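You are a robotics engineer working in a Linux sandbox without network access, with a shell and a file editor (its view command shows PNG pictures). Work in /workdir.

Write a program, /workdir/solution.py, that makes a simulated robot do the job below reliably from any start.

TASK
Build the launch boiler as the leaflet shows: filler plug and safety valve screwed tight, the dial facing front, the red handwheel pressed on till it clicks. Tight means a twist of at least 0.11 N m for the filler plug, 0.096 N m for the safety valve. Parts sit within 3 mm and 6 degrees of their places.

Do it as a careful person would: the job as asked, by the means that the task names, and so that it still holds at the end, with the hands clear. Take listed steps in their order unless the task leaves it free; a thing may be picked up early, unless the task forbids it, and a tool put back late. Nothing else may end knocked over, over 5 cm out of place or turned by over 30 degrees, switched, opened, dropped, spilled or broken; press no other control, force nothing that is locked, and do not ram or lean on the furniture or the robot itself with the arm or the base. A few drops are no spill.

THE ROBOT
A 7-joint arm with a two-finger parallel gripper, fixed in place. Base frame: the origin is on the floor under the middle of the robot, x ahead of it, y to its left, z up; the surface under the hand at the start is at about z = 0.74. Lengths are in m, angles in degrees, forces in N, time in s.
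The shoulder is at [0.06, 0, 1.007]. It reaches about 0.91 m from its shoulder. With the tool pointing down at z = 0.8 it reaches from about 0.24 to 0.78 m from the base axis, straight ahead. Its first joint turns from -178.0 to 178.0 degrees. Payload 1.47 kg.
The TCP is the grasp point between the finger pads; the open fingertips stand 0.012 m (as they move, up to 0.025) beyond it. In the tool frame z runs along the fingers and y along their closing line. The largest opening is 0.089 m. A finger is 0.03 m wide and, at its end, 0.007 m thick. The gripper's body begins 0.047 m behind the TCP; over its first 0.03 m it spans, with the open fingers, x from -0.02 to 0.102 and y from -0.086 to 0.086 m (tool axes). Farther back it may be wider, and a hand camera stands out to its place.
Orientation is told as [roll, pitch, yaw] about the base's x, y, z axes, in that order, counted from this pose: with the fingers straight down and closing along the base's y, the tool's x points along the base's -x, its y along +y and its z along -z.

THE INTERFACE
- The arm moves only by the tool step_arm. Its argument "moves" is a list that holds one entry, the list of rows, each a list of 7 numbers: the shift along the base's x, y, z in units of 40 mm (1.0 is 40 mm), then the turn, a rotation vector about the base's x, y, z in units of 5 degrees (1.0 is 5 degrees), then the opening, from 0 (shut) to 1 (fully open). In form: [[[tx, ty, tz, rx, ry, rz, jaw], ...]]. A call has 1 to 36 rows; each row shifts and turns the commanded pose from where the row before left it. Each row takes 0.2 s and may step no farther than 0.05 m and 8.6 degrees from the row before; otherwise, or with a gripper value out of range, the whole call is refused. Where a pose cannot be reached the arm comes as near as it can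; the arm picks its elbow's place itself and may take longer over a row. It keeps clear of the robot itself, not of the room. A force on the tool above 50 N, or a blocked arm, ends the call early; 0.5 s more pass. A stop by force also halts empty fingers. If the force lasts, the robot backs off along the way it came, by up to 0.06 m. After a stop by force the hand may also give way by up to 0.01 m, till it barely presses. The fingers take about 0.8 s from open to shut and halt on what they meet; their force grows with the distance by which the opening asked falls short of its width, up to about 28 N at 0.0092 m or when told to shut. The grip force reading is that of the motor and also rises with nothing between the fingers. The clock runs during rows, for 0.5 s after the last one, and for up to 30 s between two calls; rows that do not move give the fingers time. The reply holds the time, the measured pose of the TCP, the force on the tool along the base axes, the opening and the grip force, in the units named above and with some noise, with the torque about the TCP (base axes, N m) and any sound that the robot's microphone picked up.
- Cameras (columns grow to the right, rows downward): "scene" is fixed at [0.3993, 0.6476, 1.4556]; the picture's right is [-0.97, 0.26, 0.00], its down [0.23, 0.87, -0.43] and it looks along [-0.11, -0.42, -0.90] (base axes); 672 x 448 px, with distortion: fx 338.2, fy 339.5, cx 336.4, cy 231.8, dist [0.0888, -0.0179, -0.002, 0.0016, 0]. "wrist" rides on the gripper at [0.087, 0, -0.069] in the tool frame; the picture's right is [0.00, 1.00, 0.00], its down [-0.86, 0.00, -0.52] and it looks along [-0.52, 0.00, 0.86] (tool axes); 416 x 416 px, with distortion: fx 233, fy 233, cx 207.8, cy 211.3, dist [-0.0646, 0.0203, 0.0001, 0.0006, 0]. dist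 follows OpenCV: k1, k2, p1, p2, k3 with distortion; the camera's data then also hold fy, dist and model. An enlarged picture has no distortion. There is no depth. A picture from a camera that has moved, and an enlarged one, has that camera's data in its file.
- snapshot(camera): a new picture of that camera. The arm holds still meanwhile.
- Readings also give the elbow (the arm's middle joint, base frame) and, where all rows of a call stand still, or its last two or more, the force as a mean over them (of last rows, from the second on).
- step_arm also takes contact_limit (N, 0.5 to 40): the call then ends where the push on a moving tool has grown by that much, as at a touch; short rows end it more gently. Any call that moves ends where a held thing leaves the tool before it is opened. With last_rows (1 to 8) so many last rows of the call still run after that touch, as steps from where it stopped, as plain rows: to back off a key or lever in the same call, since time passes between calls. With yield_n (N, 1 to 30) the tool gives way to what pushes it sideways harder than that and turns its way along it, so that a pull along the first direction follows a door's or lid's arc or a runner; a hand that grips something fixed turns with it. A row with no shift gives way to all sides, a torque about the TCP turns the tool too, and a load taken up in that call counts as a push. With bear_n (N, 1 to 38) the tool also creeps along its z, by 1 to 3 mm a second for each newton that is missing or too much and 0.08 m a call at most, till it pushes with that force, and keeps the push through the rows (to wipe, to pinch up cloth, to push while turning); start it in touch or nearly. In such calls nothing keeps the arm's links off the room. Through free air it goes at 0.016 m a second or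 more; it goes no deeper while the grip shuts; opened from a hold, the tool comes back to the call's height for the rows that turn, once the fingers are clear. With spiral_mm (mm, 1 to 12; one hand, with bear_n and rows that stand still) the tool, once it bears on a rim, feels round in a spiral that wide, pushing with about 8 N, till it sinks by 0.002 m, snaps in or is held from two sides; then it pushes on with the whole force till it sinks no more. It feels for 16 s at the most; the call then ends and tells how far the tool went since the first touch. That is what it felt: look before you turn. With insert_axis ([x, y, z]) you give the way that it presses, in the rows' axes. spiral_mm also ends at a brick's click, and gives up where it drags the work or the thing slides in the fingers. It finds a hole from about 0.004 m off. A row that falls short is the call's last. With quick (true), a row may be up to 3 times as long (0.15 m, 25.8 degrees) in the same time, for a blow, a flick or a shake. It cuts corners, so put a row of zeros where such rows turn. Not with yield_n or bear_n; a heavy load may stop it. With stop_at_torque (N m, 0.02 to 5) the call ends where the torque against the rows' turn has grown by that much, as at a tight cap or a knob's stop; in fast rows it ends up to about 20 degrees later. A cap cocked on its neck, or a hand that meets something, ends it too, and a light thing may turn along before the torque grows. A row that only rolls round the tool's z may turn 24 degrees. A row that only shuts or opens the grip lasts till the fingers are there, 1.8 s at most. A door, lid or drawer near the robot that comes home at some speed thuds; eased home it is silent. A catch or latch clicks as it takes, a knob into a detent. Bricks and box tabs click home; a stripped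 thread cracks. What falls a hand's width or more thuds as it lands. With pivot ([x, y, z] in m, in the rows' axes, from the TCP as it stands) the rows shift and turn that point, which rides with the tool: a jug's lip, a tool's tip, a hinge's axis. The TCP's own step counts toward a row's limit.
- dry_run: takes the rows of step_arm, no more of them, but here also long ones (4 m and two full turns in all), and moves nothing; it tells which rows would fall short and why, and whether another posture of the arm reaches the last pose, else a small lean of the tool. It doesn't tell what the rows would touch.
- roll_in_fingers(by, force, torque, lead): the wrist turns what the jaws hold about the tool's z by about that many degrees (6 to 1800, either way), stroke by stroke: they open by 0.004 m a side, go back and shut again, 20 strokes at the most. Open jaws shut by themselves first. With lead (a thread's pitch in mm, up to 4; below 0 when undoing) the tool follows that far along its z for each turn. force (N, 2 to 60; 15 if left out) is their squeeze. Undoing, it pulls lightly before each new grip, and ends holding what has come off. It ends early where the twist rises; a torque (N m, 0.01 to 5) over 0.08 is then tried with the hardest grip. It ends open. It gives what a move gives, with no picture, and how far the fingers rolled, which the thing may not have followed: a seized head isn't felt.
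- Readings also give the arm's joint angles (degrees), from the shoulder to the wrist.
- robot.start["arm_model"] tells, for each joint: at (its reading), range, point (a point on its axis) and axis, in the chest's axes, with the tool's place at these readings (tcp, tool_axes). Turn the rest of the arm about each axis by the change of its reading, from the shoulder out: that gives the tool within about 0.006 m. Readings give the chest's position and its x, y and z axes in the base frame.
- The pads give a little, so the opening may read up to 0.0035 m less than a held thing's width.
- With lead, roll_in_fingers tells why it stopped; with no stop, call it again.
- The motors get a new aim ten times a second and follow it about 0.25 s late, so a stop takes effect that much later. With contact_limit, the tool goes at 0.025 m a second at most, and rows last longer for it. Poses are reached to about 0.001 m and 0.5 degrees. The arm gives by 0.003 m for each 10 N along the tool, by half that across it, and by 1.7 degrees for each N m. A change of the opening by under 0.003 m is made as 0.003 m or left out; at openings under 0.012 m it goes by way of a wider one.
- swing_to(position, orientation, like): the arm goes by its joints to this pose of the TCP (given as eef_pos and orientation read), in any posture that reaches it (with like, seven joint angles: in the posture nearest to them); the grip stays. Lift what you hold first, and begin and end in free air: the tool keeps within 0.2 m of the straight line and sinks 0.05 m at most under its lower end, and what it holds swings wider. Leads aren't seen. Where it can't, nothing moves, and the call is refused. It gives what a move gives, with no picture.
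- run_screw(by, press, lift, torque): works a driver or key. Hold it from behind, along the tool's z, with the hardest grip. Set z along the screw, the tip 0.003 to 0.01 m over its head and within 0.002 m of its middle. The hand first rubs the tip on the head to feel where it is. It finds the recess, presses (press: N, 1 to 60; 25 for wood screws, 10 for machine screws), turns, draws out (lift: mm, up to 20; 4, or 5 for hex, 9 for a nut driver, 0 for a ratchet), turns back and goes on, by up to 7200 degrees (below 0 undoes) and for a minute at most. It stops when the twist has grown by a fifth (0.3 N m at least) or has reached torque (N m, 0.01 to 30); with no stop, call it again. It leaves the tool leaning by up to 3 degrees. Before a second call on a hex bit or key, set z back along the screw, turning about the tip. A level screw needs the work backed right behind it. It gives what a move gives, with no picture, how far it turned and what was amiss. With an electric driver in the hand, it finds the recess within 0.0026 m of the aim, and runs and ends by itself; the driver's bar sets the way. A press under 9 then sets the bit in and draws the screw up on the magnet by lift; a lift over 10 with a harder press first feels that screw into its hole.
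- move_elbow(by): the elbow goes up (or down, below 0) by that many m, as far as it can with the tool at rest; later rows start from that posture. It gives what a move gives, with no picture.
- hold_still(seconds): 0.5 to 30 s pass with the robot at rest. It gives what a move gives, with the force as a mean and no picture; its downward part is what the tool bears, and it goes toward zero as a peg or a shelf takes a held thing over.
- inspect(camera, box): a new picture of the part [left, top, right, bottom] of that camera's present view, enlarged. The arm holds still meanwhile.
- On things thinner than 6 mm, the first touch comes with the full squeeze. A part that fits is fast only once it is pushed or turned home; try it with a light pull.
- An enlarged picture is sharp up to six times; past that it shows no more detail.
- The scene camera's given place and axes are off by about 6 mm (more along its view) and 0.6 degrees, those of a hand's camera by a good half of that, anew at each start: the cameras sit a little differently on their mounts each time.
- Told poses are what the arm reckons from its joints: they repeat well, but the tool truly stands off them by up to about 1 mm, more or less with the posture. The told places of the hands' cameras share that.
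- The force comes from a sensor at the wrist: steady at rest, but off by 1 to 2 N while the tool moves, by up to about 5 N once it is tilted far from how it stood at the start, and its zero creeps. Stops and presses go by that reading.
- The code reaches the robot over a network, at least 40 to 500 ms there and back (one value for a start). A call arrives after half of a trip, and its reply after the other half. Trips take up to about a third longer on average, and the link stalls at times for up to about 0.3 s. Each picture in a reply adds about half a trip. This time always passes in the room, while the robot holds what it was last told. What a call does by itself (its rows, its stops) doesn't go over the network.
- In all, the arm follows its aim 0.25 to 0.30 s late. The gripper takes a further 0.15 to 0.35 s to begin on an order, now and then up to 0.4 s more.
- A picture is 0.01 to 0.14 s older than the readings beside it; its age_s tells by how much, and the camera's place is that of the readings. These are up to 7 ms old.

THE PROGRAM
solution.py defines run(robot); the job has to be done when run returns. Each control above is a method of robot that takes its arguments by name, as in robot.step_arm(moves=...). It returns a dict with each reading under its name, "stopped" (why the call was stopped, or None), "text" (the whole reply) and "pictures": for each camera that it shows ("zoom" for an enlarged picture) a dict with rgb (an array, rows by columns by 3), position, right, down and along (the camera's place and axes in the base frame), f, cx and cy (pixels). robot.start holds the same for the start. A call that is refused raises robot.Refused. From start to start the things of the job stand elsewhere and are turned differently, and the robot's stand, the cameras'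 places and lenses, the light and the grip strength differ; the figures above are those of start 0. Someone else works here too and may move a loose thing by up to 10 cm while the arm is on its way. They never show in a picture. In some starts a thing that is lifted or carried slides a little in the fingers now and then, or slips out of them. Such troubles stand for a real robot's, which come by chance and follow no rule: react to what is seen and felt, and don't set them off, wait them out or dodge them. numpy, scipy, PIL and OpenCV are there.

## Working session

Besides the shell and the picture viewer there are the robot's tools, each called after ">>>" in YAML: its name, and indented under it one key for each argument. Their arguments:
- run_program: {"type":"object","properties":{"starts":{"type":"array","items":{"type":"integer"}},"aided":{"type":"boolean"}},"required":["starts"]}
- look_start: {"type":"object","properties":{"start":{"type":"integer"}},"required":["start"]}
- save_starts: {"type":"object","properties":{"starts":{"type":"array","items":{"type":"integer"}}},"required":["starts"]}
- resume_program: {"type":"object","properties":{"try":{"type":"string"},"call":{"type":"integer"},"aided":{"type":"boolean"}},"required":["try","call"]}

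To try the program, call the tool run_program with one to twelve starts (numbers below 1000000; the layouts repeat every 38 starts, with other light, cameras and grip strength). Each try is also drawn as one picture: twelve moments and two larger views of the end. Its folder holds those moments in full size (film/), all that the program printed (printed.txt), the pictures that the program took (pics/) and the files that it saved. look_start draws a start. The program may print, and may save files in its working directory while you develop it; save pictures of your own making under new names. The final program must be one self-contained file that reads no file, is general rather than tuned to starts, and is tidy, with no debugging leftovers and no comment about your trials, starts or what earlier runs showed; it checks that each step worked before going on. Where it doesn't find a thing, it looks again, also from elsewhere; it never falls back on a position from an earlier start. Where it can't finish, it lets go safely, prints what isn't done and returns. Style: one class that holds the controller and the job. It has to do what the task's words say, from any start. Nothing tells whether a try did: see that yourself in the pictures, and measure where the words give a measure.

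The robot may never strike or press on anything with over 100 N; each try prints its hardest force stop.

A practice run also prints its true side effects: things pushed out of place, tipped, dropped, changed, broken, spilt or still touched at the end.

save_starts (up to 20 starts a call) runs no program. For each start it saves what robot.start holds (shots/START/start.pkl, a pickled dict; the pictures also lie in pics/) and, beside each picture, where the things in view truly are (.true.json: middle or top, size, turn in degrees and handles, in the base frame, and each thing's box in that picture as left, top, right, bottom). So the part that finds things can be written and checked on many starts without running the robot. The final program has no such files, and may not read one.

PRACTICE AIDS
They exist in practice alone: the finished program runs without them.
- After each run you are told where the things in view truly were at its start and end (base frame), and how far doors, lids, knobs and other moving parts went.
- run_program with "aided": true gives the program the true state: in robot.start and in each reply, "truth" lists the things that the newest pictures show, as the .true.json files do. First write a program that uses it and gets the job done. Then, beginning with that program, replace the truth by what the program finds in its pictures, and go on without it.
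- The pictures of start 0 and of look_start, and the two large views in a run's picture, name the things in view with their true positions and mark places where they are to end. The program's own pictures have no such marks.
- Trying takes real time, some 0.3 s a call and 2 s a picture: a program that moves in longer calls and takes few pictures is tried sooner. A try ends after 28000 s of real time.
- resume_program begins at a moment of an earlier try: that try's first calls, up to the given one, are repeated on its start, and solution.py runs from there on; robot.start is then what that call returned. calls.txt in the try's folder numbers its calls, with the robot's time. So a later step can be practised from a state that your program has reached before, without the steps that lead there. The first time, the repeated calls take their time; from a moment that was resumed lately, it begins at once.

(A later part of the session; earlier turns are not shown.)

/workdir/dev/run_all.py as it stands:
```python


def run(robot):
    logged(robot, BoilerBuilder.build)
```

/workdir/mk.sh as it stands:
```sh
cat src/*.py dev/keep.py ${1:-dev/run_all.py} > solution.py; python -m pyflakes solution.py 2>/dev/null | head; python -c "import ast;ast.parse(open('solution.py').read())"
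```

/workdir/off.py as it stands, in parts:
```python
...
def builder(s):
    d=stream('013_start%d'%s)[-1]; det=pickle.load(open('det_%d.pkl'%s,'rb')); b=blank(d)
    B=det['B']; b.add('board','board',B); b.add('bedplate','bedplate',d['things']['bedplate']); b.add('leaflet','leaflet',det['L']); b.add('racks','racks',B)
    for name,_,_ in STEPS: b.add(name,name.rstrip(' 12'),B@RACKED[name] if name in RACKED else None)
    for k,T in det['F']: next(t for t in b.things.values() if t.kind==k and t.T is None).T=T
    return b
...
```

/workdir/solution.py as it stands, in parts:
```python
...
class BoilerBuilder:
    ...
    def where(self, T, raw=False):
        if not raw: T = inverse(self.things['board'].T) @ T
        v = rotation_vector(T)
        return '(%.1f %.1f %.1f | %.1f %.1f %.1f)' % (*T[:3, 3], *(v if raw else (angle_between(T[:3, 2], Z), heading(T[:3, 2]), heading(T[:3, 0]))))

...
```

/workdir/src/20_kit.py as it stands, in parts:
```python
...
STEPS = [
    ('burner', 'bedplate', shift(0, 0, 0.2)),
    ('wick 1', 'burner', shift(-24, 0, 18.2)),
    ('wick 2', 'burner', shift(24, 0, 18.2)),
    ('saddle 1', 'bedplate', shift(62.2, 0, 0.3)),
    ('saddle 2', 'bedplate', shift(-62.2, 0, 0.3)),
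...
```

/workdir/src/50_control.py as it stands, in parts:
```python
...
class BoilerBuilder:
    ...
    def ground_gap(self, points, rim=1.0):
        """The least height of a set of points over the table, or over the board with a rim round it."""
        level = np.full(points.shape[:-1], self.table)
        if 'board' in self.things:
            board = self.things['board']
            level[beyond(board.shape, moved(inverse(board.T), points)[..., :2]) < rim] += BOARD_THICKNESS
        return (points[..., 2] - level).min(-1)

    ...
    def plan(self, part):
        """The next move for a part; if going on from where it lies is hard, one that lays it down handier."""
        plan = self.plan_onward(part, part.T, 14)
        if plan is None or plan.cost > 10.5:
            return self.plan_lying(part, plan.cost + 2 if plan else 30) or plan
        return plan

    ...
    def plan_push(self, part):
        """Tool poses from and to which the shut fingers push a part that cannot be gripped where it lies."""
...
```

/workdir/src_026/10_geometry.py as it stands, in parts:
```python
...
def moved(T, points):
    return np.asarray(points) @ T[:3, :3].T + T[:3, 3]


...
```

```bash
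cd /workdir && cat > t66.py <<'E'
from off import *
b=builder(5)
for name,host,seat in STEPS[:-1]:
    p=b.things[name]; p.T=b.things[host].T@seat; p.host=host
p=b.things['funnel top']; print(b.where(p.T), b.ground_gap(moved(p.T,p.shape.cloud)))
print(b.plan(p)); print([b.where(T) for T in b.plan_push(p)])
E
python t66.py; grep -E "funnel top" runs/026_start195/log.txt | cut -c1-160
```

```text
(279.1 155.3 8.7 | 174.4 78.7 -135.3) -1.671299278363108
None
['(251.0 134.3 14.7 | 160.0 104.9 -165.1)', '(289.6 144.6 14.7 | 160.0 104.9 -165.1)']
[86 76s p25] found funnel top (279.5 155.8 8.9 | 176.3 97.5 -135.0) s0.63 i0.61 o0.00
[1262 2446s p226] located funnel top (278.1 155.9 10.4 | 178.9 62.0 -134.9) s0.86 i0.68 o0.00 moved 1.9
[1262 2446s p226] plan funnel top via cost 7.8 pitch 120 w30 open 43/43 tip [-9.4  0.   6.7] lean 60 30
[1306 2534s p231] located funnel top (350.8 -86.0 8.0 | 63.3 -87.2 31.1) s0.96 i0.90 o0.00 moved 6.8
[1306 2534s p231] plan funnel top final cost 3.2 pitch 52 w30 open 43/43 tip [-5.3 -0.  11.5] lean 11 53
the funnel top slipped out of the fingers
[1379 2621s p263] found funnel top (354.1 -110.0 8.0 | 63.5 109.2 32.4) s0.72 i0.87 o0.00
[1387 2641s p266] located funnel top (353.9 -109.7 7.9 | 63.4 108.7 36.1) s0.94 i0.93 o0.00 moved 0.4
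[1387 2641s p266] plan funnel top final cost 2.9 pitch 30 w30 open 43/43 tip [5.5 0.  4. ] lean 33 30
[1425 2701s p271] sits funnel top s0.95 n165 best 0.95 (-0.2 0.1 1.1 | -0.2 -0.6 4.0)
[1425 2701s p271] == done funnel top cpu 314 rss 287
[1448 2706s p290] sits funnel top s0.98 n131 best 0.98 (-0.1 0.0 0.8 | -0.1 -0.5 -0.8)
```

```bash
cd /workdir && sh mk.sh dev/run_all.py && python -c "import solution" && cp -r src src_027
```

```text
(no output)
```

>>> run_program:
  starts: [202,203,204,205,206,207,208,209,210,211,212,214]

```text
start 202: the program ran to its end; ended at 2415 s after 1311 calls; force stops 0; side effects: none; picture: runs/027_start202/film.png
truly, at the start (base frame, m): spirit burner middle [0.169, 0.446, 0.764], turned 42.0 degrees; ceramic wick middle [0.202, 0.522, 0.76], turned 66.0 degrees; black boiler saddle middle [0.289, 0.607, 0.781], turned -45.0 degrees; pierced side shield middle [0.127, 0.566, 0.777], turned -45.0 degrees; ceramic wick middle [0.011, 0.528, 0.748], turned -61.0 degrees; black boiler saddle middle [0.247, 0.648, 0.781], turned -45.0 degrees; pierced side shield middle [0.164, 0.602, 0.777], turned -45.0 degrees; copper boiler barrel middle [0.3, 0.332, 0.793], turned -45.0 degrees; brass steam dome middle [0.689, 0.244, 0.773], turned 71.0 degrees; pressure dial middle [0.568, 0.238, 0.778], turned -45.0 degrees; black funnel middle [0.554, 0.519, 0.753], turned 153.0 degrees; copper funnel top middle [0.613, 0.34, 0.762], turned 128.0 degrees; oil separator middle [0.176, 0.651, 0.783], turned -105.0 degrees; black separator top middle [0.419, 0.202, 0.765], turned 63.0 degrees; copper exhaust bend middle [0.465, 0.139, 0.777], turned -45.0 degrees; filler plug middle [0.523, 0.283, 0.765],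 turned -45.0 degrees
truly, at the end (base frame, m): spirit burner middle [0.372, 0.466, 0.776], turned -45.0 degrees; ceramic wick middle [0.355, 0.483, 0.79], turned -71.0 degrees; black boiler saddle middle [0.416, 0.423, 0.793], turned -45.0 degrees; pierced side shield middle [0.35, 0.445, 0.789], turned -45.0 degrees; ceramic wick middle [0.389, 0.449, 0.79], turned 29.0 degrees; black boiler saddle middle [0.328, 0.511, 0.793], turned -45.0 degrees; pierced side shield middle [0.394, 0.488, 0.789], turned 135.0 degrees; copper boiler barrel middle [0.382, 0.457, 0.835], turned -45.0 degrees; brass steam dome middle [0.405, 0.434, 0.879], turned -114.0 degrees; pressure dial middle [0.314, 0.525, 0.881], turned -45.0 degrees; black funnel middle [0.436, 0.403, 0.898], turned 143.0 degrees; copper funnel top middle [0.436, 0.403, 0.94], turned 163.0 degrees; oil separator middle [0.483, 0.356, 0.795], turned 135.0 degrees; black separator top middle [0.483, 0.356, 0.832], turned 74.0 degrees; copper exhaust bend middle [0.469, 0.37, 0.861], turned -46.0 degrees; filler plug middle [0.342, 0.497, 0.868], turned -104.0 degrees
the valve slipped out of the fingers; stopped in row 9: the held thing left the tool; the commanded pose is now the measured one; the wheel slipped out of the fingers; the boiler is built 1311

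start 203: the program ran to its end; ended at 2286 s after 1118 calls; force stops 0; side effects: none; picture: runs/027_start203/film.png
truly, at the start (base frame, m): spirit burner middle [0.319, 0.265, 0.764], turned -4.0 degrees; ceramic wick middle [0.301, 0.15, 0.76], turned -35.0 degrees; black boiler saddle middle [0.533, 0.125, 0.781], turned -90.0 degrees; pierced side shield middle [0.39, 0.21, 0.777], turned -90.0 degrees; ceramic wick middle [0.348, 0.304, 0.748], turned 176.0 degrees; black boiler saddle middle [0.533, 0.183, 0.781], turned -90.0 degrees; pierced side shield middle [0.442, 0.21, 0.777], turned -90.0 degrees; copper boiler barrel middle [0.347, -0.077, 0.793], turned -90.0 degrees; brass steam dome middle [0.462, -0.495, 0.755], turned -168.0 degrees; pressure dial middle [0.47, -0.333, 0.778], turned -90.0 degrees; black funnel middle [0.398, -0.219, 0.792], turned 109.0 degrees; copper funnel top middle [0.274, -0.323, 0.752], turned -85.0 degrees; oil separator middle [0.378, 0.098, 0.783], turned -146.0 degrees; black separator top middle [0.586, -0.33, 0.765], turned 162.0 degrees; copper exhaust bend middle [0.327, -0.33, 0.777], turned -90.0 degrees; filler plug middle [0.47, -0.27, 0.765], turned -90.0 degrees
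truly, at the end (base frame, m): spirit burner middle [0.493, -0.033, 0.776], turned 90.0 degrees; ceramic wick middle [0.493, -0.058, 0.79], turned -155.0 degrees; black boiler saddle middle [0.493, -0.095, 0.793], turned -90.0 degrees; pierced side shield middle [0.462, -0.033, 0.789], turned -90.0 degrees; ceramic wick middle [0.493, -0.009, 0.79], turned -5.0 degrees; black boiler saddle middle [0.493, 0.029, 0.793], turned -90.0 degrees; copper boiler barrel middle [0.493, -0.048, 0.835], turned -90.0 degrees; brass steam dome middle [0.493, -0.081, 0.879], turned 45.0 degrees; pressure dial middle [0.492, 0.048, 0.881], turned -90.0 degrees; black funnel middle [0.493, -0.124, 0.898], turned 124.0 degrees; copper funnel top middle [0.494, -0.124, 0.94], turned 147.0 degrees; oil separator middle [0.493, -0.189, 0.795], turned -20.0 degrees; black separator top middle [0.493, -0.19, 0.832], turned 64.0 degrees; copper exhaust bend middle [0.493, -0.17, 0.861], turned 89.0 degrees; filler plug middle [0.493, 0.008, 0.868], turned 120.0 degrees; safety valve middle [0.493, -0.038, 0.873], turned 31.0 degrees
the boiler is built 1118

start 204: the program ran to its end; ended at 2206 s after 1202 calls; force stops 0; side effects: none; picture: runs/027_start204/film.png
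truly, at the start (base frame, m): spirit burner middle [0.243, 0.633, 0.764], turned -139.0 degrees; ceramic wick middle [0.255, 0.547, 0.76], turned -35.0 degrees; black boiler saddle middle [0.359, 0.536, 0.781], turned -45.0 degrees; pierced side shield middle [0.198, 0.495, 0.777], turned -45.0 degrees; black boiler saddle middle [0.318, 0.577, 0.781], turned -45.0 degrees; pierced side shield middle [0.235, 0.532, 0.777], turned -45.0 degrees; copper boiler barrel middle [0.371, 0.261, 0.793], turned -45.0 degrees; brass steam dome middle [0.803, 0.209, 0.761], turned -126.0 degrees; pressure dial middle [0.639, 0.168, 0.778], turned -45.0 degrees; black funnel middle [0.651, 0.325, 0.792], turned -83.0 degrees; copper funnel top middle [0.655, 0.217, 0.762], turned 116.0 degrees; oil separator middle [0.131, 0.631, 0.758], turned 41.0 degrees; black separator top middle [0.462, 0.107, 0.765], turned -30.0 degrees; copper exhaust bend middle [0.535, 0.069, 0.777], turned -45.0 degrees; filler plug middle [0.595, 0.25, 0.763], turned -3.0 degrees; safety valve middle [0.521, 0.174, 0.76], turned -155.0 degrees
truly, at the end (base frame, m): spirit burner middle [0.443, 0.395, 0.776], turned 135.0 degrees; black boiler saddle middle [0.487, 0.352, 0.793], turned -45.0 degrees; pierced side shield middle [0.421, 0.374, 0.789], turned -45.0 degrees; black boiler saddle middle [0.399, 0.44, 0.793], turned -45.0 degrees; pierced side shield middle [0.464, 0.418, 0.789], turned 135.0 degrees; copper boiler barrel middle [0.452, 0.386, 0.835], turned -45.0 degrees; brass steam dome middle [0.476, 0.363, 0.879], turned -37.0 degrees; pressure dial middle [0.384, 0.454, 0.881], turned -45.0 degrees; black funnel middle [0.506, 0.332, 0.898], turned 111.0 degrees; copper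 funnel top middle [0.506, 0.332, 0.94], turned -64.0 degrees; oil separator middle [0.553, 0.285, 0.795], turned -22.0 degrees; black separator top middle [0.553, 0.285, 0.832], turned 143.0 degrees; copper exhaust bend middle [0.539, 0.299, 0.861], turned -46.0 degrees; filler plug middle [0.412, 0.425, 0.868], turned -138.0 degrees; safety valve middle [0.445, 0.393, 0.873], turned 22.0 degrees; red handwheel middle [0.476, 0.363, 0.896], turned 85.0 degrees
the funnel top slipped out of the fingers; the boiler is built 1202

start 205: the program ran to its end; ended at 2038 s after 1144 calls; force stops 0; side effects: none; picture: runs/027_start205/film.png
truly, at the start (base frame, m): spirit burner middle [0.175, 0.421, 0.758], turned -50.0 degrees; ceramic wick middle [0.362, 0.421, 0.76], turned -66.0 degrees; black boiler saddle middle [0.395, 0.571, 0.781], turned -45.0 degrees; pierced side shield middle [0.233, 0.53, 0.777], turned -45.0 degrees; ceramic wick middle [0.252, 0.355, 0.748], turned 34.0 degrees; black boiler saddle middle [0.354, 0.612, 0.781], turned -45.0 degrees; pierced side shield middle [0.27, 0.567, 0.777], turned -45.0 degrees; copper boiler barrel middle [0.406, 0.297, 0.793], turned -45.0 degrees; brass steam dome middle [0.635, 0.016, 0.773], turned 7.0 degrees; pressure dial middle [0.674, 0.203, 0.778], turned -45.0 degrees; black funnel middle [0.614, 0.439, 0.792], turned -14.0 degrees; copper funnel top middle [0.472, 0.134, 0.753], turned -60.0 degrees; oil separator middle [0.339, 0.663, 0.783], turned -29.0 degrees; black separator top middle [0.752, 0.29, 0.765], turned -95.0 degrees; copper exhaust bend middle [0.571, 0.104, 0.777], turned -45.0 degrees; filler plug middle [0.629, 0.247, 0.765], turned -45.0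 degrees
truly, at the end (base frame, m): spirit burner middle [0.478, 0.431, 0.776], turned 135.0 degrees; black boiler saddle middle [0.523, 0.388, 0.793], turned -45.0 degrees; pierced side shield middle [0.456, 0.41, 0.789], turned 135.0 degrees; black boiler saddle middle [0.435, 0.475, 0.793], turned -45.0 degrees; pierced side shield middle [0.501, 0.453, 0.789], turned 135.0 degrees; copper boiler barrel middle [0.489, 0.421, 0.835], turned -45.0 degrees; brass steam dome middle [0.512, 0.399, 0.879], turned 112.0 degrees; pressure dial middle [0.421, 0.489, 0.881], turned -46.0 degrees; black funnel middle [0.543, 0.369, 0.898], turned -13.0 degrees; copper funnel top middle [0.543, 0.369, 0.94], turned 177.0 degrees; oil separator middle [0.589, 0.321, 0.795], turned -38.0 degrees; black separator top middle [0.589, 0.321, 0.832], turned -46.0 degrees; copper exhaust bend middle [0.576, 0.336, 0.861], turned -46.0 degrees; filler plug middle [0.449, 0.461, 0.868], turned 151.0 degrees; safety valve middle [0.481, 0.429, 0.873], turned 74.0 degrees; red handwheel middle [0.512, 0.399, 0.896], turned -35.0 degrees
the boiler is built 1144

start 206: the program ran to its end; ended at 2321 s after 1146 calls; force stops 0; side effects: none; picture: runs/027_start206/film.png
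truly, at the start (base frame, m): spirit burner middle [0.073, 0.547, 0.764], turned 173.0 degrees; ceramic wick middle [0.222, 0.498, 0.76], turned -159.0 degrees; black boiler saddle middle [0.289, 0.607, 0.781], turned -45.0 degrees; pierced side shield middle [0.127, 0.566, 0.777], turned -45.0 degrees; ceramic wick middle [0.232, 0.731, 0.76], turned 8.0 degrees; black boiler saddle middle [0.247, 0.648, 0.781], turned -45.0 degrees; pierced side shield middle [0.164, 0.602, 0.777], turned -45.0 degrees; copper boiler barrel middle [0.3, 0.332, 0.793], turned -45.0 degrees; brass steam dome middle [0.72, 0.323, 0.755], turned 129.0 degrees; pressure dial middle [0.568, 0.238, 0.778], turned -45.0 degrees; black funnel middle [0.604, 0.351, 0.792], turned 165.0 degrees; copper funnel top middle [0.619, 0.29, 0.762], turned -45.0 degrees; oil separator middle [0.173, 0.427, 0.783], turned -134.0 degrees; black separator top middle [0.521, 0.186, 0.765], turned -45.0 degrees; copper exhaust bend middle [0.465, 0.139, 0.777], turned -45.0 degrees; filler plug middle [0.523, 0.283, 0.765], turned -45.0 degrees
truly, at the end (base frame, m): spirit burner middle [0.372, 0.466, 0.776], turned -45.0 degrees; black boiler saddle middle [0.416, 0.423, 0.793], turned -45.0 degrees; pierced side shield middle [0.35, 0.445, 0.789], turned -45.0 degrees; black boiler saddle middle [0.328, 0.51, 0.793], turned -45.0 degrees; pierced side shield middle [0.394, 0.489, 0.789], turned 135.0 degrees; copper boiler barrel middle [0.382, 0.456, 0.835], turned -45.0 degrees; brass steam dome middle [0.405, 0.433, 0.879], turned 148.0 degrees; pressure dial middle [0.314, 0.524, 0.881], turned -45.0 degrees; black funnel middle [0.436, 0.403, 0.898], turned -114.0 degrees; copper funnel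 top middle [0.436, 0.403, 0.94], turned 3.0 degrees; oil separator middle [0.482, 0.356, 0.795], turned -152.0 degrees; black separator top middle [0.482, 0.356, 0.832], turned -58.0 degrees; copper exhaust bend middle [0.469, 0.37, 0.861], turned 134.0 degrees; filler plug middle [0.342, 0.496, 0.868], turned 141.0 degrees; safety valve middle [0.375, 0.463, 0.873], turned -100.0 degrees; red handwheel middle [0.405, 0.433, 0.896], turned 78.0 degrees
the boiler is built 1146

start 207: the program ran to its end; ended at 2384 s after 1165 calls; force stops 0; side effects: none; picture: runs/027_start207/film.png
truly, at the start (base frame, m): spirit burner middle [0.158, 0.541, 0.755], turned -137.0 degrees; ceramic wick middle [0.27, 0.269, 0.748], turned 135.0 degrees; black boiler saddle middle [0.395, 0.501, 0.781], turned -45.0 degrees; pierced side shield middle [0.233, 0.46, 0.777], turned -45.0 degrees; ceramic wick middle [0.106, 0.447, 0.76], turned 139.0 degrees; black boiler saddle middle [0.354, 0.542, 0.781], turned -45.0 degrees; pierced side shield middle [0.27, 0.496, 0.777], turned -45.0 degrees; copper boiler barrel middle [0.406, 0.226, 0.793], turned -45.0 degrees; brass steam dome middle [0.794, 0.118, 0.773], turned -176.0 degrees; pressure dial middle [0.674, 0.132, 0.778], turned -45.0 degrees; black funnel middle [0.694, 0.274, 0.792], turned -49.0 degrees; copper funnel top middle [0.594, 0.389, 0.762], turned -149.0 degrees; oil separator middle [0.255, 0.332, 0.783], turned 103.0 degrees; black separator top middle [0.619, 0.088, 0.765], turned -73.0 degrees; copper exhaust bend middle [0.571, 0.033, 0.777], turned -45.0 degrees; filler plug middle [0.663, 0.159, 0.763], turned 60.0 degrees
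truly, at the end (base frame, m): spirit burner middle [0.478, 0.361, 0.776], turned 135.0 degrees; black boiler saddle middle [0.522, 0.317, 0.793], turned -45.0 degrees; pierced side shield middle [0.456, 0.339, 0.789], turned -45.0 degrees; black boiler saddle middle [0.434, 0.405, 0.793], turned -45.0 degrees; pierced side shield middle [0.5, 0.383, 0.789], turned -45.0 degrees; copper boiler barrel middle [0.488, 0.351, 0.835], turned -45.0 degrees; brass steam dome middle [0.511, 0.328, 0.879], turned -168.0 degrees; pressure dial middle [0.42, 0.419, 0.881], turned -45.0 degrees; black funnel middle [0.541, 0.298, 0.898], turned 146.0 degrees; copper funnel top middle [0.541, 0.298, 0.94], turned -76.0 degrees; oil separator middle [0.588, 0.251, 0.795], turned 109.0 degrees; black separator top middle [0.588, 0.251, 0.832], turned 146.0 degrees; copper exhaust bend middle [0.574, 0.265, 0.861], turned 133.0 degrees; filler plug middle [0.448, 0.391, 0.868], turned 85.0 degrees; safety valve middle [0.48, 0.358, 0.873], turned -164.0 degrees; red handwheel middle [0.511, 0.328, 0.896], turned 65.0 degrees
the burner is no longer there; the boiler is built 1165

start 208: the program ran to its end; ended at 2365 s after 1130 calls; force stops 0; side effects: none; picture: runs/027_start208/film.png
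truly, at the start (base frame, m): spirit burner middle [0.054, 0.473, 0.759], turned 121.0 degrees; ceramic wick middle [0.188, 0.614, 0.76], turned -115.0 degrees; black boiler saddle middle [0.253, 0.642, 0.781], turned -45.0 degrees; pierced side shield middle [0.092, 0.601, 0.777], turned -45.0 degrees; ceramic wick middle [-0.007, 0.631, 0.748], turned 40.0 degrees; black boiler saddle middle [0.212, 0.683, 0.781], turned -45.0 degrees; pierced side shield middle [0.129, 0.638, 0.777], turned -45.0 degrees; copper boiler barrel middle [0.265, 0.367, 0.793], turned -45.0 degrees; brass steam dome middle [0.494, 0.138, 0.773], turned -78.0 degrees; pressure dial middle [0.532, 0.274, 0.778], turned -45.0 degrees; black funnel middle [0.562, 0.414, 0.792], turned 70.0 degrees; copper funnel top middle [0.584, 0.325, 0.762], turned -45.0 degrees; oil separator middle [0.172, 0.777, 0.783], turned 161.0 degrees; black separator top middle [0.523, 0.358, 0.765], turned 29.0 degrees; copper exhaust bend middle [0.429, 0.175, 0.777], turned -45.0 degrees; filler plug middle [0.488, 0.318, 0.765], turned -45.0 degrees
truly, at the end (base frame, m): spirit burner middle [0.337, 0.503, 0.776], turned -45.0 degrees; ceramic wick middle [0.319, 0.52, 0.79], turned 162.0 degrees; black boiler saddle middle [0.381, 0.459, 0.793], turned -45.0 degrees; pierced side shield middle [0.315, 0.481, 0.789], turned 135.0 degrees; ceramic wick middle [0.354, 0.486, 0.79], turned -95.0 degrees; black boiler saddle middle [0.293, 0.546, 0.793], turned 135.0 degrees; pierced side shield middle [0.358, 0.524, 0.789], turned -45.0 degrees; copper boiler barrel middle [0.348, 0.492, 0.835], turned -45.0 degrees; brass steam dome middle [0.371, 0.469, 0.879], turned 87.0 degrees; pressure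 dial middle [0.279, 0.56, 0.881], turned -45.0 degrees; black funnel middle [0.402, 0.439, 0.898], turned 163.0 degrees; copper funnel top middle [0.402, 0.439, 0.94], turned -89.0 degrees; oil separator middle [0.447, 0.392, 0.795], turned -173.0 degrees; black separator top middle [0.447, 0.392, 0.832], turned 148.0 degrees; copper exhaust bend middle [0.434, 0.406, 0.861], turned -46.0 degrees; filler plug middle [0.307, 0.532, 0.868], turned 121.0 degrees
the boiler is built 1130

start 209: the program ran to its end; ended at 2122 s after 1166 calls; force stops 0; side effects: none; picture: runs/027_start209/film.png
truly, at the start (base frame, m): spirit burner middle [0.217, 0.424, 0.764], turned -155.0 degrees; ceramic wick middle [0.245, 0.63, 0.76], turned 21.0 degrees; black boiler saddle middle [0.359, 0.607, 0.781], turned -45.0 degrees; pierced side shield middle [0.198, 0.566, 0.777], turned -45.0 degrees; ceramic wick middle [0.177, 0.645, 0.76], turned -155.0 degrees; black boiler saddle middle [0.318, 0.648, 0.781], turned -45.0 degrees; pierced side shield middle [0.235, 0.602, 0.777], turned -45.0 degrees; copper boiler barrel middle [0.371, 0.332, 0.793], turned -45.0 degrees; brass steam dome middle [0.587, 0.143, 0.773], turned 3.0 degrees; pressure dial middle [0.639, 0.238, 0.778], turned -45.0 degrees; black funnel middle [0.616, 0.425, 0.792], turned -104.0 degrees; copper funnel top middle [0.475, 0.225, 0.762], turned 121.0 degrees; oil separator middle [0.231, 0.699, 0.783], turned 98.0 degrees; black separator top middle [0.707, 0.33, 0.765], turned -58.0 degrees; copper exhaust bend middle [0.535, 0.139, 0.777], turned -45.0 degrees; filler plug middle [0.594, 0.283, 0.765], turned -45.0 degrees
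truly, at the end (base frame, m): spirit burner middle [0.442, 0.467, 0.776], turned 135.0 degrees; black boiler saddle middle [0.486, 0.423, 0.793], turned -45.0 degrees; pierced side shield middle [0.421, 0.445, 0.789], turned 135.0 degrees; black boiler saddle middle [0.399, 0.511, 0.793], turned -45.0 degrees; pierced side shield middle [0.465, 0.489, 0.789], turned -45.0 degrees; copper boiler barrel middle [0.453, 0.457, 0.835], turned -45.0 degrees; brass steam dome middle [0.476, 0.434, 0.879], turned -39.0 degrees; pressure dial middle [0.384, 0.525, 0.881], turned -45.0 degrees; black funnel middle [0.506, 0.404, 0.898], turned -31.0 degrees; copper funnel top middle [0.506, 0.404, 0.94], turned 3.0 degrees; oil separator middle [0.553, 0.357, 0.795], turned 170.0 degrees; black separator top middle [0.553, 0.357, 0.832], turned 60.0 degrees; copper exhaust bend middle [0.539, 0.371, 0.861], turned 135.0 degrees; filler plug middle [0.413, 0.497, 0.868], turned 128.0 degrees; safety valve middle [0.445, 0.464, 0.873], turned 82.0 degrees; red handwheel middle [0.476, 0.434, 0.896], turned 72.0 degrees
the boiler is built 1166

start 210: the program ran to its end; ended at 2093 s after 1098 calls; force stops 0; side effects: none; picture: runs/027_start210/film.png
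truly, at the start (base frame, m): spirit burner middle [0.103, 0.503, 0.764], turned -123.0 degrees; ceramic wick middle [0.15, 0.389, 0.748], turned -72.0 degrees; black boiler saddle middle [0.359, 0.536, 0.781], turned -45.0 degrees; pierced side shield middle [0.198, 0.495, 0.777], turned -45.0 degrees; ceramic wick middle [0.32, 0.471, 0.76], turned 142.0 degrees; black boiler saddle middle [0.318, 0.577, 0.781], turned -45.0 degrees; pierced side shield middle [0.235, 0.532, 0.777], turned -45.0 degrees; copper boiler barrel middle [0.371, 0.261, 0.793], turned -45.0 degrees; brass steam dome middle [0.855, 0.194, 0.754], turned 130.0 degrees; pressure dial middle [0.629, 0.185, 0.778], turned 51.0 degrees; black funnel middle [0.598, 0.373, 0.792], turned 49.0 degrees; copper funnel top middle [0.666, 0.221, 0.762], turned -53.0 degrees; oil separator middle [0.286, 0.648, 0.783], turned -123.0 degrees; black separator top middle [0.727, 0.279, 0.759], turned 75.0 degrees; copper exhaust bend middle [0.535, 0.069, 0.777], turned -45.0 degrees; filler plug middle [0.594, 0.212, 0.765], turned -45.0 degrees
truly, at the end (base frame, m): spirit burner middle [0.442, 0.396, 0.776], turned 135.0 degrees; black boiler saddle middle [0.486, 0.352, 0.793], turned -45.0 degrees; pierced side shield middle [0.421, 0.374, 0.789], turned -45.0 degrees; black boiler saddle middle [0.398, 0.44, 0.793], turned -45.0 degrees; pierced side shield middle [0.465, 0.418, 0.789], turned -45.0 degrees; copper boiler barrel middle [0.452, 0.386, 0.835], turned -45.0 degrees; brass steam dome middle [0.476, 0.364, 0.879], turned 145.0 degrees; pressure dial middle [0.384, 0.453, 0.881], turned -45.0 degrees; black funnel middle [0.506, 0.334, 0.898], turned -130.0 degrees; copper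 funnel top middle [0.506, 0.334, 0.94], turned 13.0 degrees; oil separator middle [0.553, 0.286, 0.795], turned 101.0 degrees; black separator top middle [0.552, 0.286, 0.832], turned 128.0 degrees; copper exhaust bend middle [0.539, 0.301, 0.861], turned 134.0 degrees; filler plug middle [0.412, 0.426, 0.868], turned -55.0 degrees; safety valve middle [0.445, 0.394, 0.873], turned -162.0 degrees; red handwheel middle [0.476, 0.364, 0.896], turned -99.0 degrees
the boiler is built 1098

start 211: the program ran to its end; ended at 2298 s after 1128 calls; force stops 0; side effects: none; picture: runs/027_start211/film.png
truly, at the start (base frame, m): spirit burner middle [0.011, 0.601, 0.757], turned -142.0 degrees; ceramic wick middle [0.199, 0.486, 0.76], turned 94.0 degrees; black boiler saddle middle [0.253, 0.571, 0.781], turned -45.0 degrees; pierced side shield middle [0.092, 0.53, 0.777], turned -45.0 degrees; ceramic wick middle [0.022, 0.442, 0.748], turned -88.0 degrees; black boiler saddle middle [0.212, 0.612, 0.781], turned -45.0 degrees; pierced side shield middle [0.129, 0.567, 0.777], turned -45.0 degrees; copper boiler barrel middle [0.265, 0.297, 0.793], turned -45.0 degrees; brass steam dome middle [0.484, 0.037, 0.773], turned 108.0 degrees; pressure dial middle [0.532, 0.203, 0.778], turned -45.0 degrees; black funnel middle [0.464, 0.525, 0.753], turned -42.0 degrees; copper funnel top middle [0.58, 0.33, 0.762], turned 21.0 degrees; oil separator middle [0.202, 0.696, 0.783], turned -18.0 degrees; black separator top middle [0.353, 0.155, 0.765], turned 103.0 degrees; copper exhaust bend middle [0.429, 0.104, 0.777], turned -45.0 degrees; filler plug middle [0.488, 0.247, 0.765], turned -45.0 degrees
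truly, at the end (base frame, m): spirit burner middle [0.337, 0.432, 0.776], turned -45.0 degrees; black boiler saddle middle [0.38, 0.388, 0.793], turned -45.0 degrees; pierced side shield middle [0.315, 0.41, 0.789], turned 135.0 degrees; black boiler saddle middle [0.293, 0.476, 0.793], turned -45.0 degrees; pierced side shield middle [0.359, 0.453, 0.789], turned 135.0 degrees; copper boiler barrel middle [0.346, 0.422, 0.835], turned -45.0 degrees; brass steam dome middle [0.369, 0.399, 0.879], turned -72.0 degrees; pressure dial middle [0.279, 0.49, 0.881], turned -45.0 degrees; black funnel middle [0.4, 0.368, 0.898], turned 58.0 degrees; copper funnel top middle [0.399, 0.368, 0.94], turned -148.0 degrees; oil separator middle [0.447, 0.322, 0.795], turned -133.0 degrees; black separator top middle [0.447, 0.322, 0.832], turned 31.0 degrees; copper exhaust bend middle [0.432, 0.335, 0.861], turned -44.0 degrees; filler plug middle [0.307, 0.462, 0.868], turned 160.0 degrees; safety valve middle [0.339, 0.429, 0.873], turned -41.0 degrees; red handwheel middle [0.369, 0.399, 0.896], turned 88.0 degrees
the boiler is built 1128

start 212: the program ran to its end; ended at 2074 s after 1130 calls; force stops 0; side effects: none; picture: runs/027_start212/film.png
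truly, at the start (base frame, m): spirit burner middle [0.058, 0.568, 0.761], turned -62.0 degrees; black boiler saddle middle [0.324, 0.571, 0.781], turned -45.0 degrees; pierced side shield middle [0.163, 0.53, 0.777], turned -45.0 degrees; ceramic wick middle [0.244, 0.694, 0.76], turned -67.0 degrees; black boiler saddle middle [0.283, 0.612, 0.781], turned -45.0 degrees; pierced side shield middle [0.199, 0.567, 0.777], turned -45.0 degrees; copper boiler barrel middle [0.335, 0.297, 0.793], turned -45.0 degrees; brass steam dome middle [0.605, 0.11, 0.773], turned 22.0 degrees; pressure dial middle [0.603, 0.203, 0.778], turned -45.0 degrees; black funnel middle [0.44, 0.173, 0.792], turned -49.0 degrees; copper funnel top middle [0.66, 0.275, 0.762], turned 172.0 degrees; oil separator middle [0.314, 0.761, 0.758], turned 133.0 degrees; black separator top middle [0.598, 0.305, 0.765], turned -64.0 degrees; copper exhaust bend middle [0.5, 0.104, 0.777], turned -45.0 degrees; filler plug middle [0.559, 0.247, 0.765], turned -45.0 degrees; safety valve middle [0.509, 0.198, 0.77], turned -45.0 degrees
truly, at the end (base frame, m): spirit burner middle [0.407, 0.431, 0.776], turned 135.0 degrees; black boiler saddle middle [0.451, 0.388, 0.793], turned -45.0 degrees; pierced side shield middle [0.385, 0.41, 0.789], turned 135.0 degrees; black boiler saddle middle [0.363, 0.475, 0.793], turned -45.0 degrees; pierced side shield middle [0.429, 0.454, 0.789], turned 135.0 degrees; copper boiler barrel middle [0.417, 0.421, 0.835], turned -45.0 degrees; brass steam dome middle [0.44, 0.398, 0.879], turned -125.0 degrees; pressure dial middle [0.349, 0.488, 0.881], turned -44.0 degrees; black funnel middle [0.471, 0.367, 0.898], turned 31.0 degrees; copper funnel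 top middle [0.471, 0.367, 0.94], turned -95.0 degrees; oil separator middle [0.517, 0.321, 0.795], turned -172.0 degrees; black separator top middle [0.517, 0.321, 0.832], turned 119.0 degrees; copper exhaust bend middle [0.503, 0.334, 0.861], turned -47.0 degrees; filler plug middle [0.377, 0.461, 0.868], turned 138.0 degrees; safety valve middle [0.41, 0.428, 0.873], turned 78.0 degrees; red handwheel middle [0.44, 0.398, 0.896], turned -66.0 degrees
the boiler is built 1130

start 214: the program ran to its end; ended at 2024 s after 1088 calls; force stops 0; side effects: none; picture: runs/027_start214/film.png
truly, at the start (base frame, m): spirit burner middle [0.164, 0.528, 0.762], turned 139.0 degrees; ceramic wick middle [0.173, 0.439, 0.748], turned -121.0 degrees; black boiler saddle middle [0.43, 0.536, 0.781], turned -45.0 degrees; pierced side shield middle [0.269, 0.495, 0.777], turned -45.0 degrees; ceramic wick middle [0.286, 0.363, 0.76], turned -64.0 degrees; black boiler saddle middle [0.389, 0.577, 0.781], turned -45.0 degrees; pierced side shield middle [0.305, 0.532, 0.777], turned -45.0 degrees; copper boiler barrel middle [0.442, 0.261, 0.793], turned -45.0 degrees; brass steam dome middle [0.824, 0.125, 0.773], turned 52.0 degrees; pressure dial middle [0.709, 0.168, 0.778], turned -45.0 degrees; black funnel middle [0.718, 0.33, 0.792], turned 117.0 degrees; copper funnel top middle [0.778, 0.256, 0.762], turned -58.0 degrees; oil separator middle [0.291, 0.607, 0.783], turned 98.0 degrees; black separator top middle [0.655, 0.125, 0.765], turned 111.0 degrees; copper exhaust bend middle [0.606, 0.069, 0.777], turned -45.0 degrees; filler plug middle [0.665, 0.212, 0.765], turned -45.0 degrees
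truly, at the end (base frame, m): spirit burner middle [0.514, 0.395, 0.776], turned -45.0 degrees; black boiler saddle middle [0.557, 0.352, 0.793], turned -45.0 degrees; pierced side shield middle [0.492, 0.374, 0.789], turned 135.0 degrees; black boiler saddle middle [0.47, 0.439, 0.793], turned -45.0 degrees; pierced side shield middle [0.536, 0.417, 0.789], turned 135.0 degrees; copper boiler barrel middle [0.524, 0.385, 0.835], turned -45.0 degrees; brass steam dome middle [0.548, 0.362, 0.879], turned 133.0 degrees; pressure dial middle [0.456, 0.453, 0.881], turned -45.0 degrees; black funnel middle [0.578, 0.332, 0.898], turned 136.0 degrees; copper funnel top middle [0.579, 0.332, 0.94], turned -13.0 degrees; oil separator middle [0.624, 0.285, 0.795], turned -4.0 degrees; black separator top middle [0.624, 0.285, 0.832], turned 29.0 degrees; copper exhaust bend middle [0.611, 0.298, 0.861], turned 134.0 degrees; filler plug middle [0.484, 0.425, 0.868], turned 136.0 degrees; safety valve middle [0.517, 0.392, 0.874], turned 83.0 degrees; red handwheel middle [0.548, 0.362, 0.896], turned -150.0 degrees
the boiler is built 1088
```

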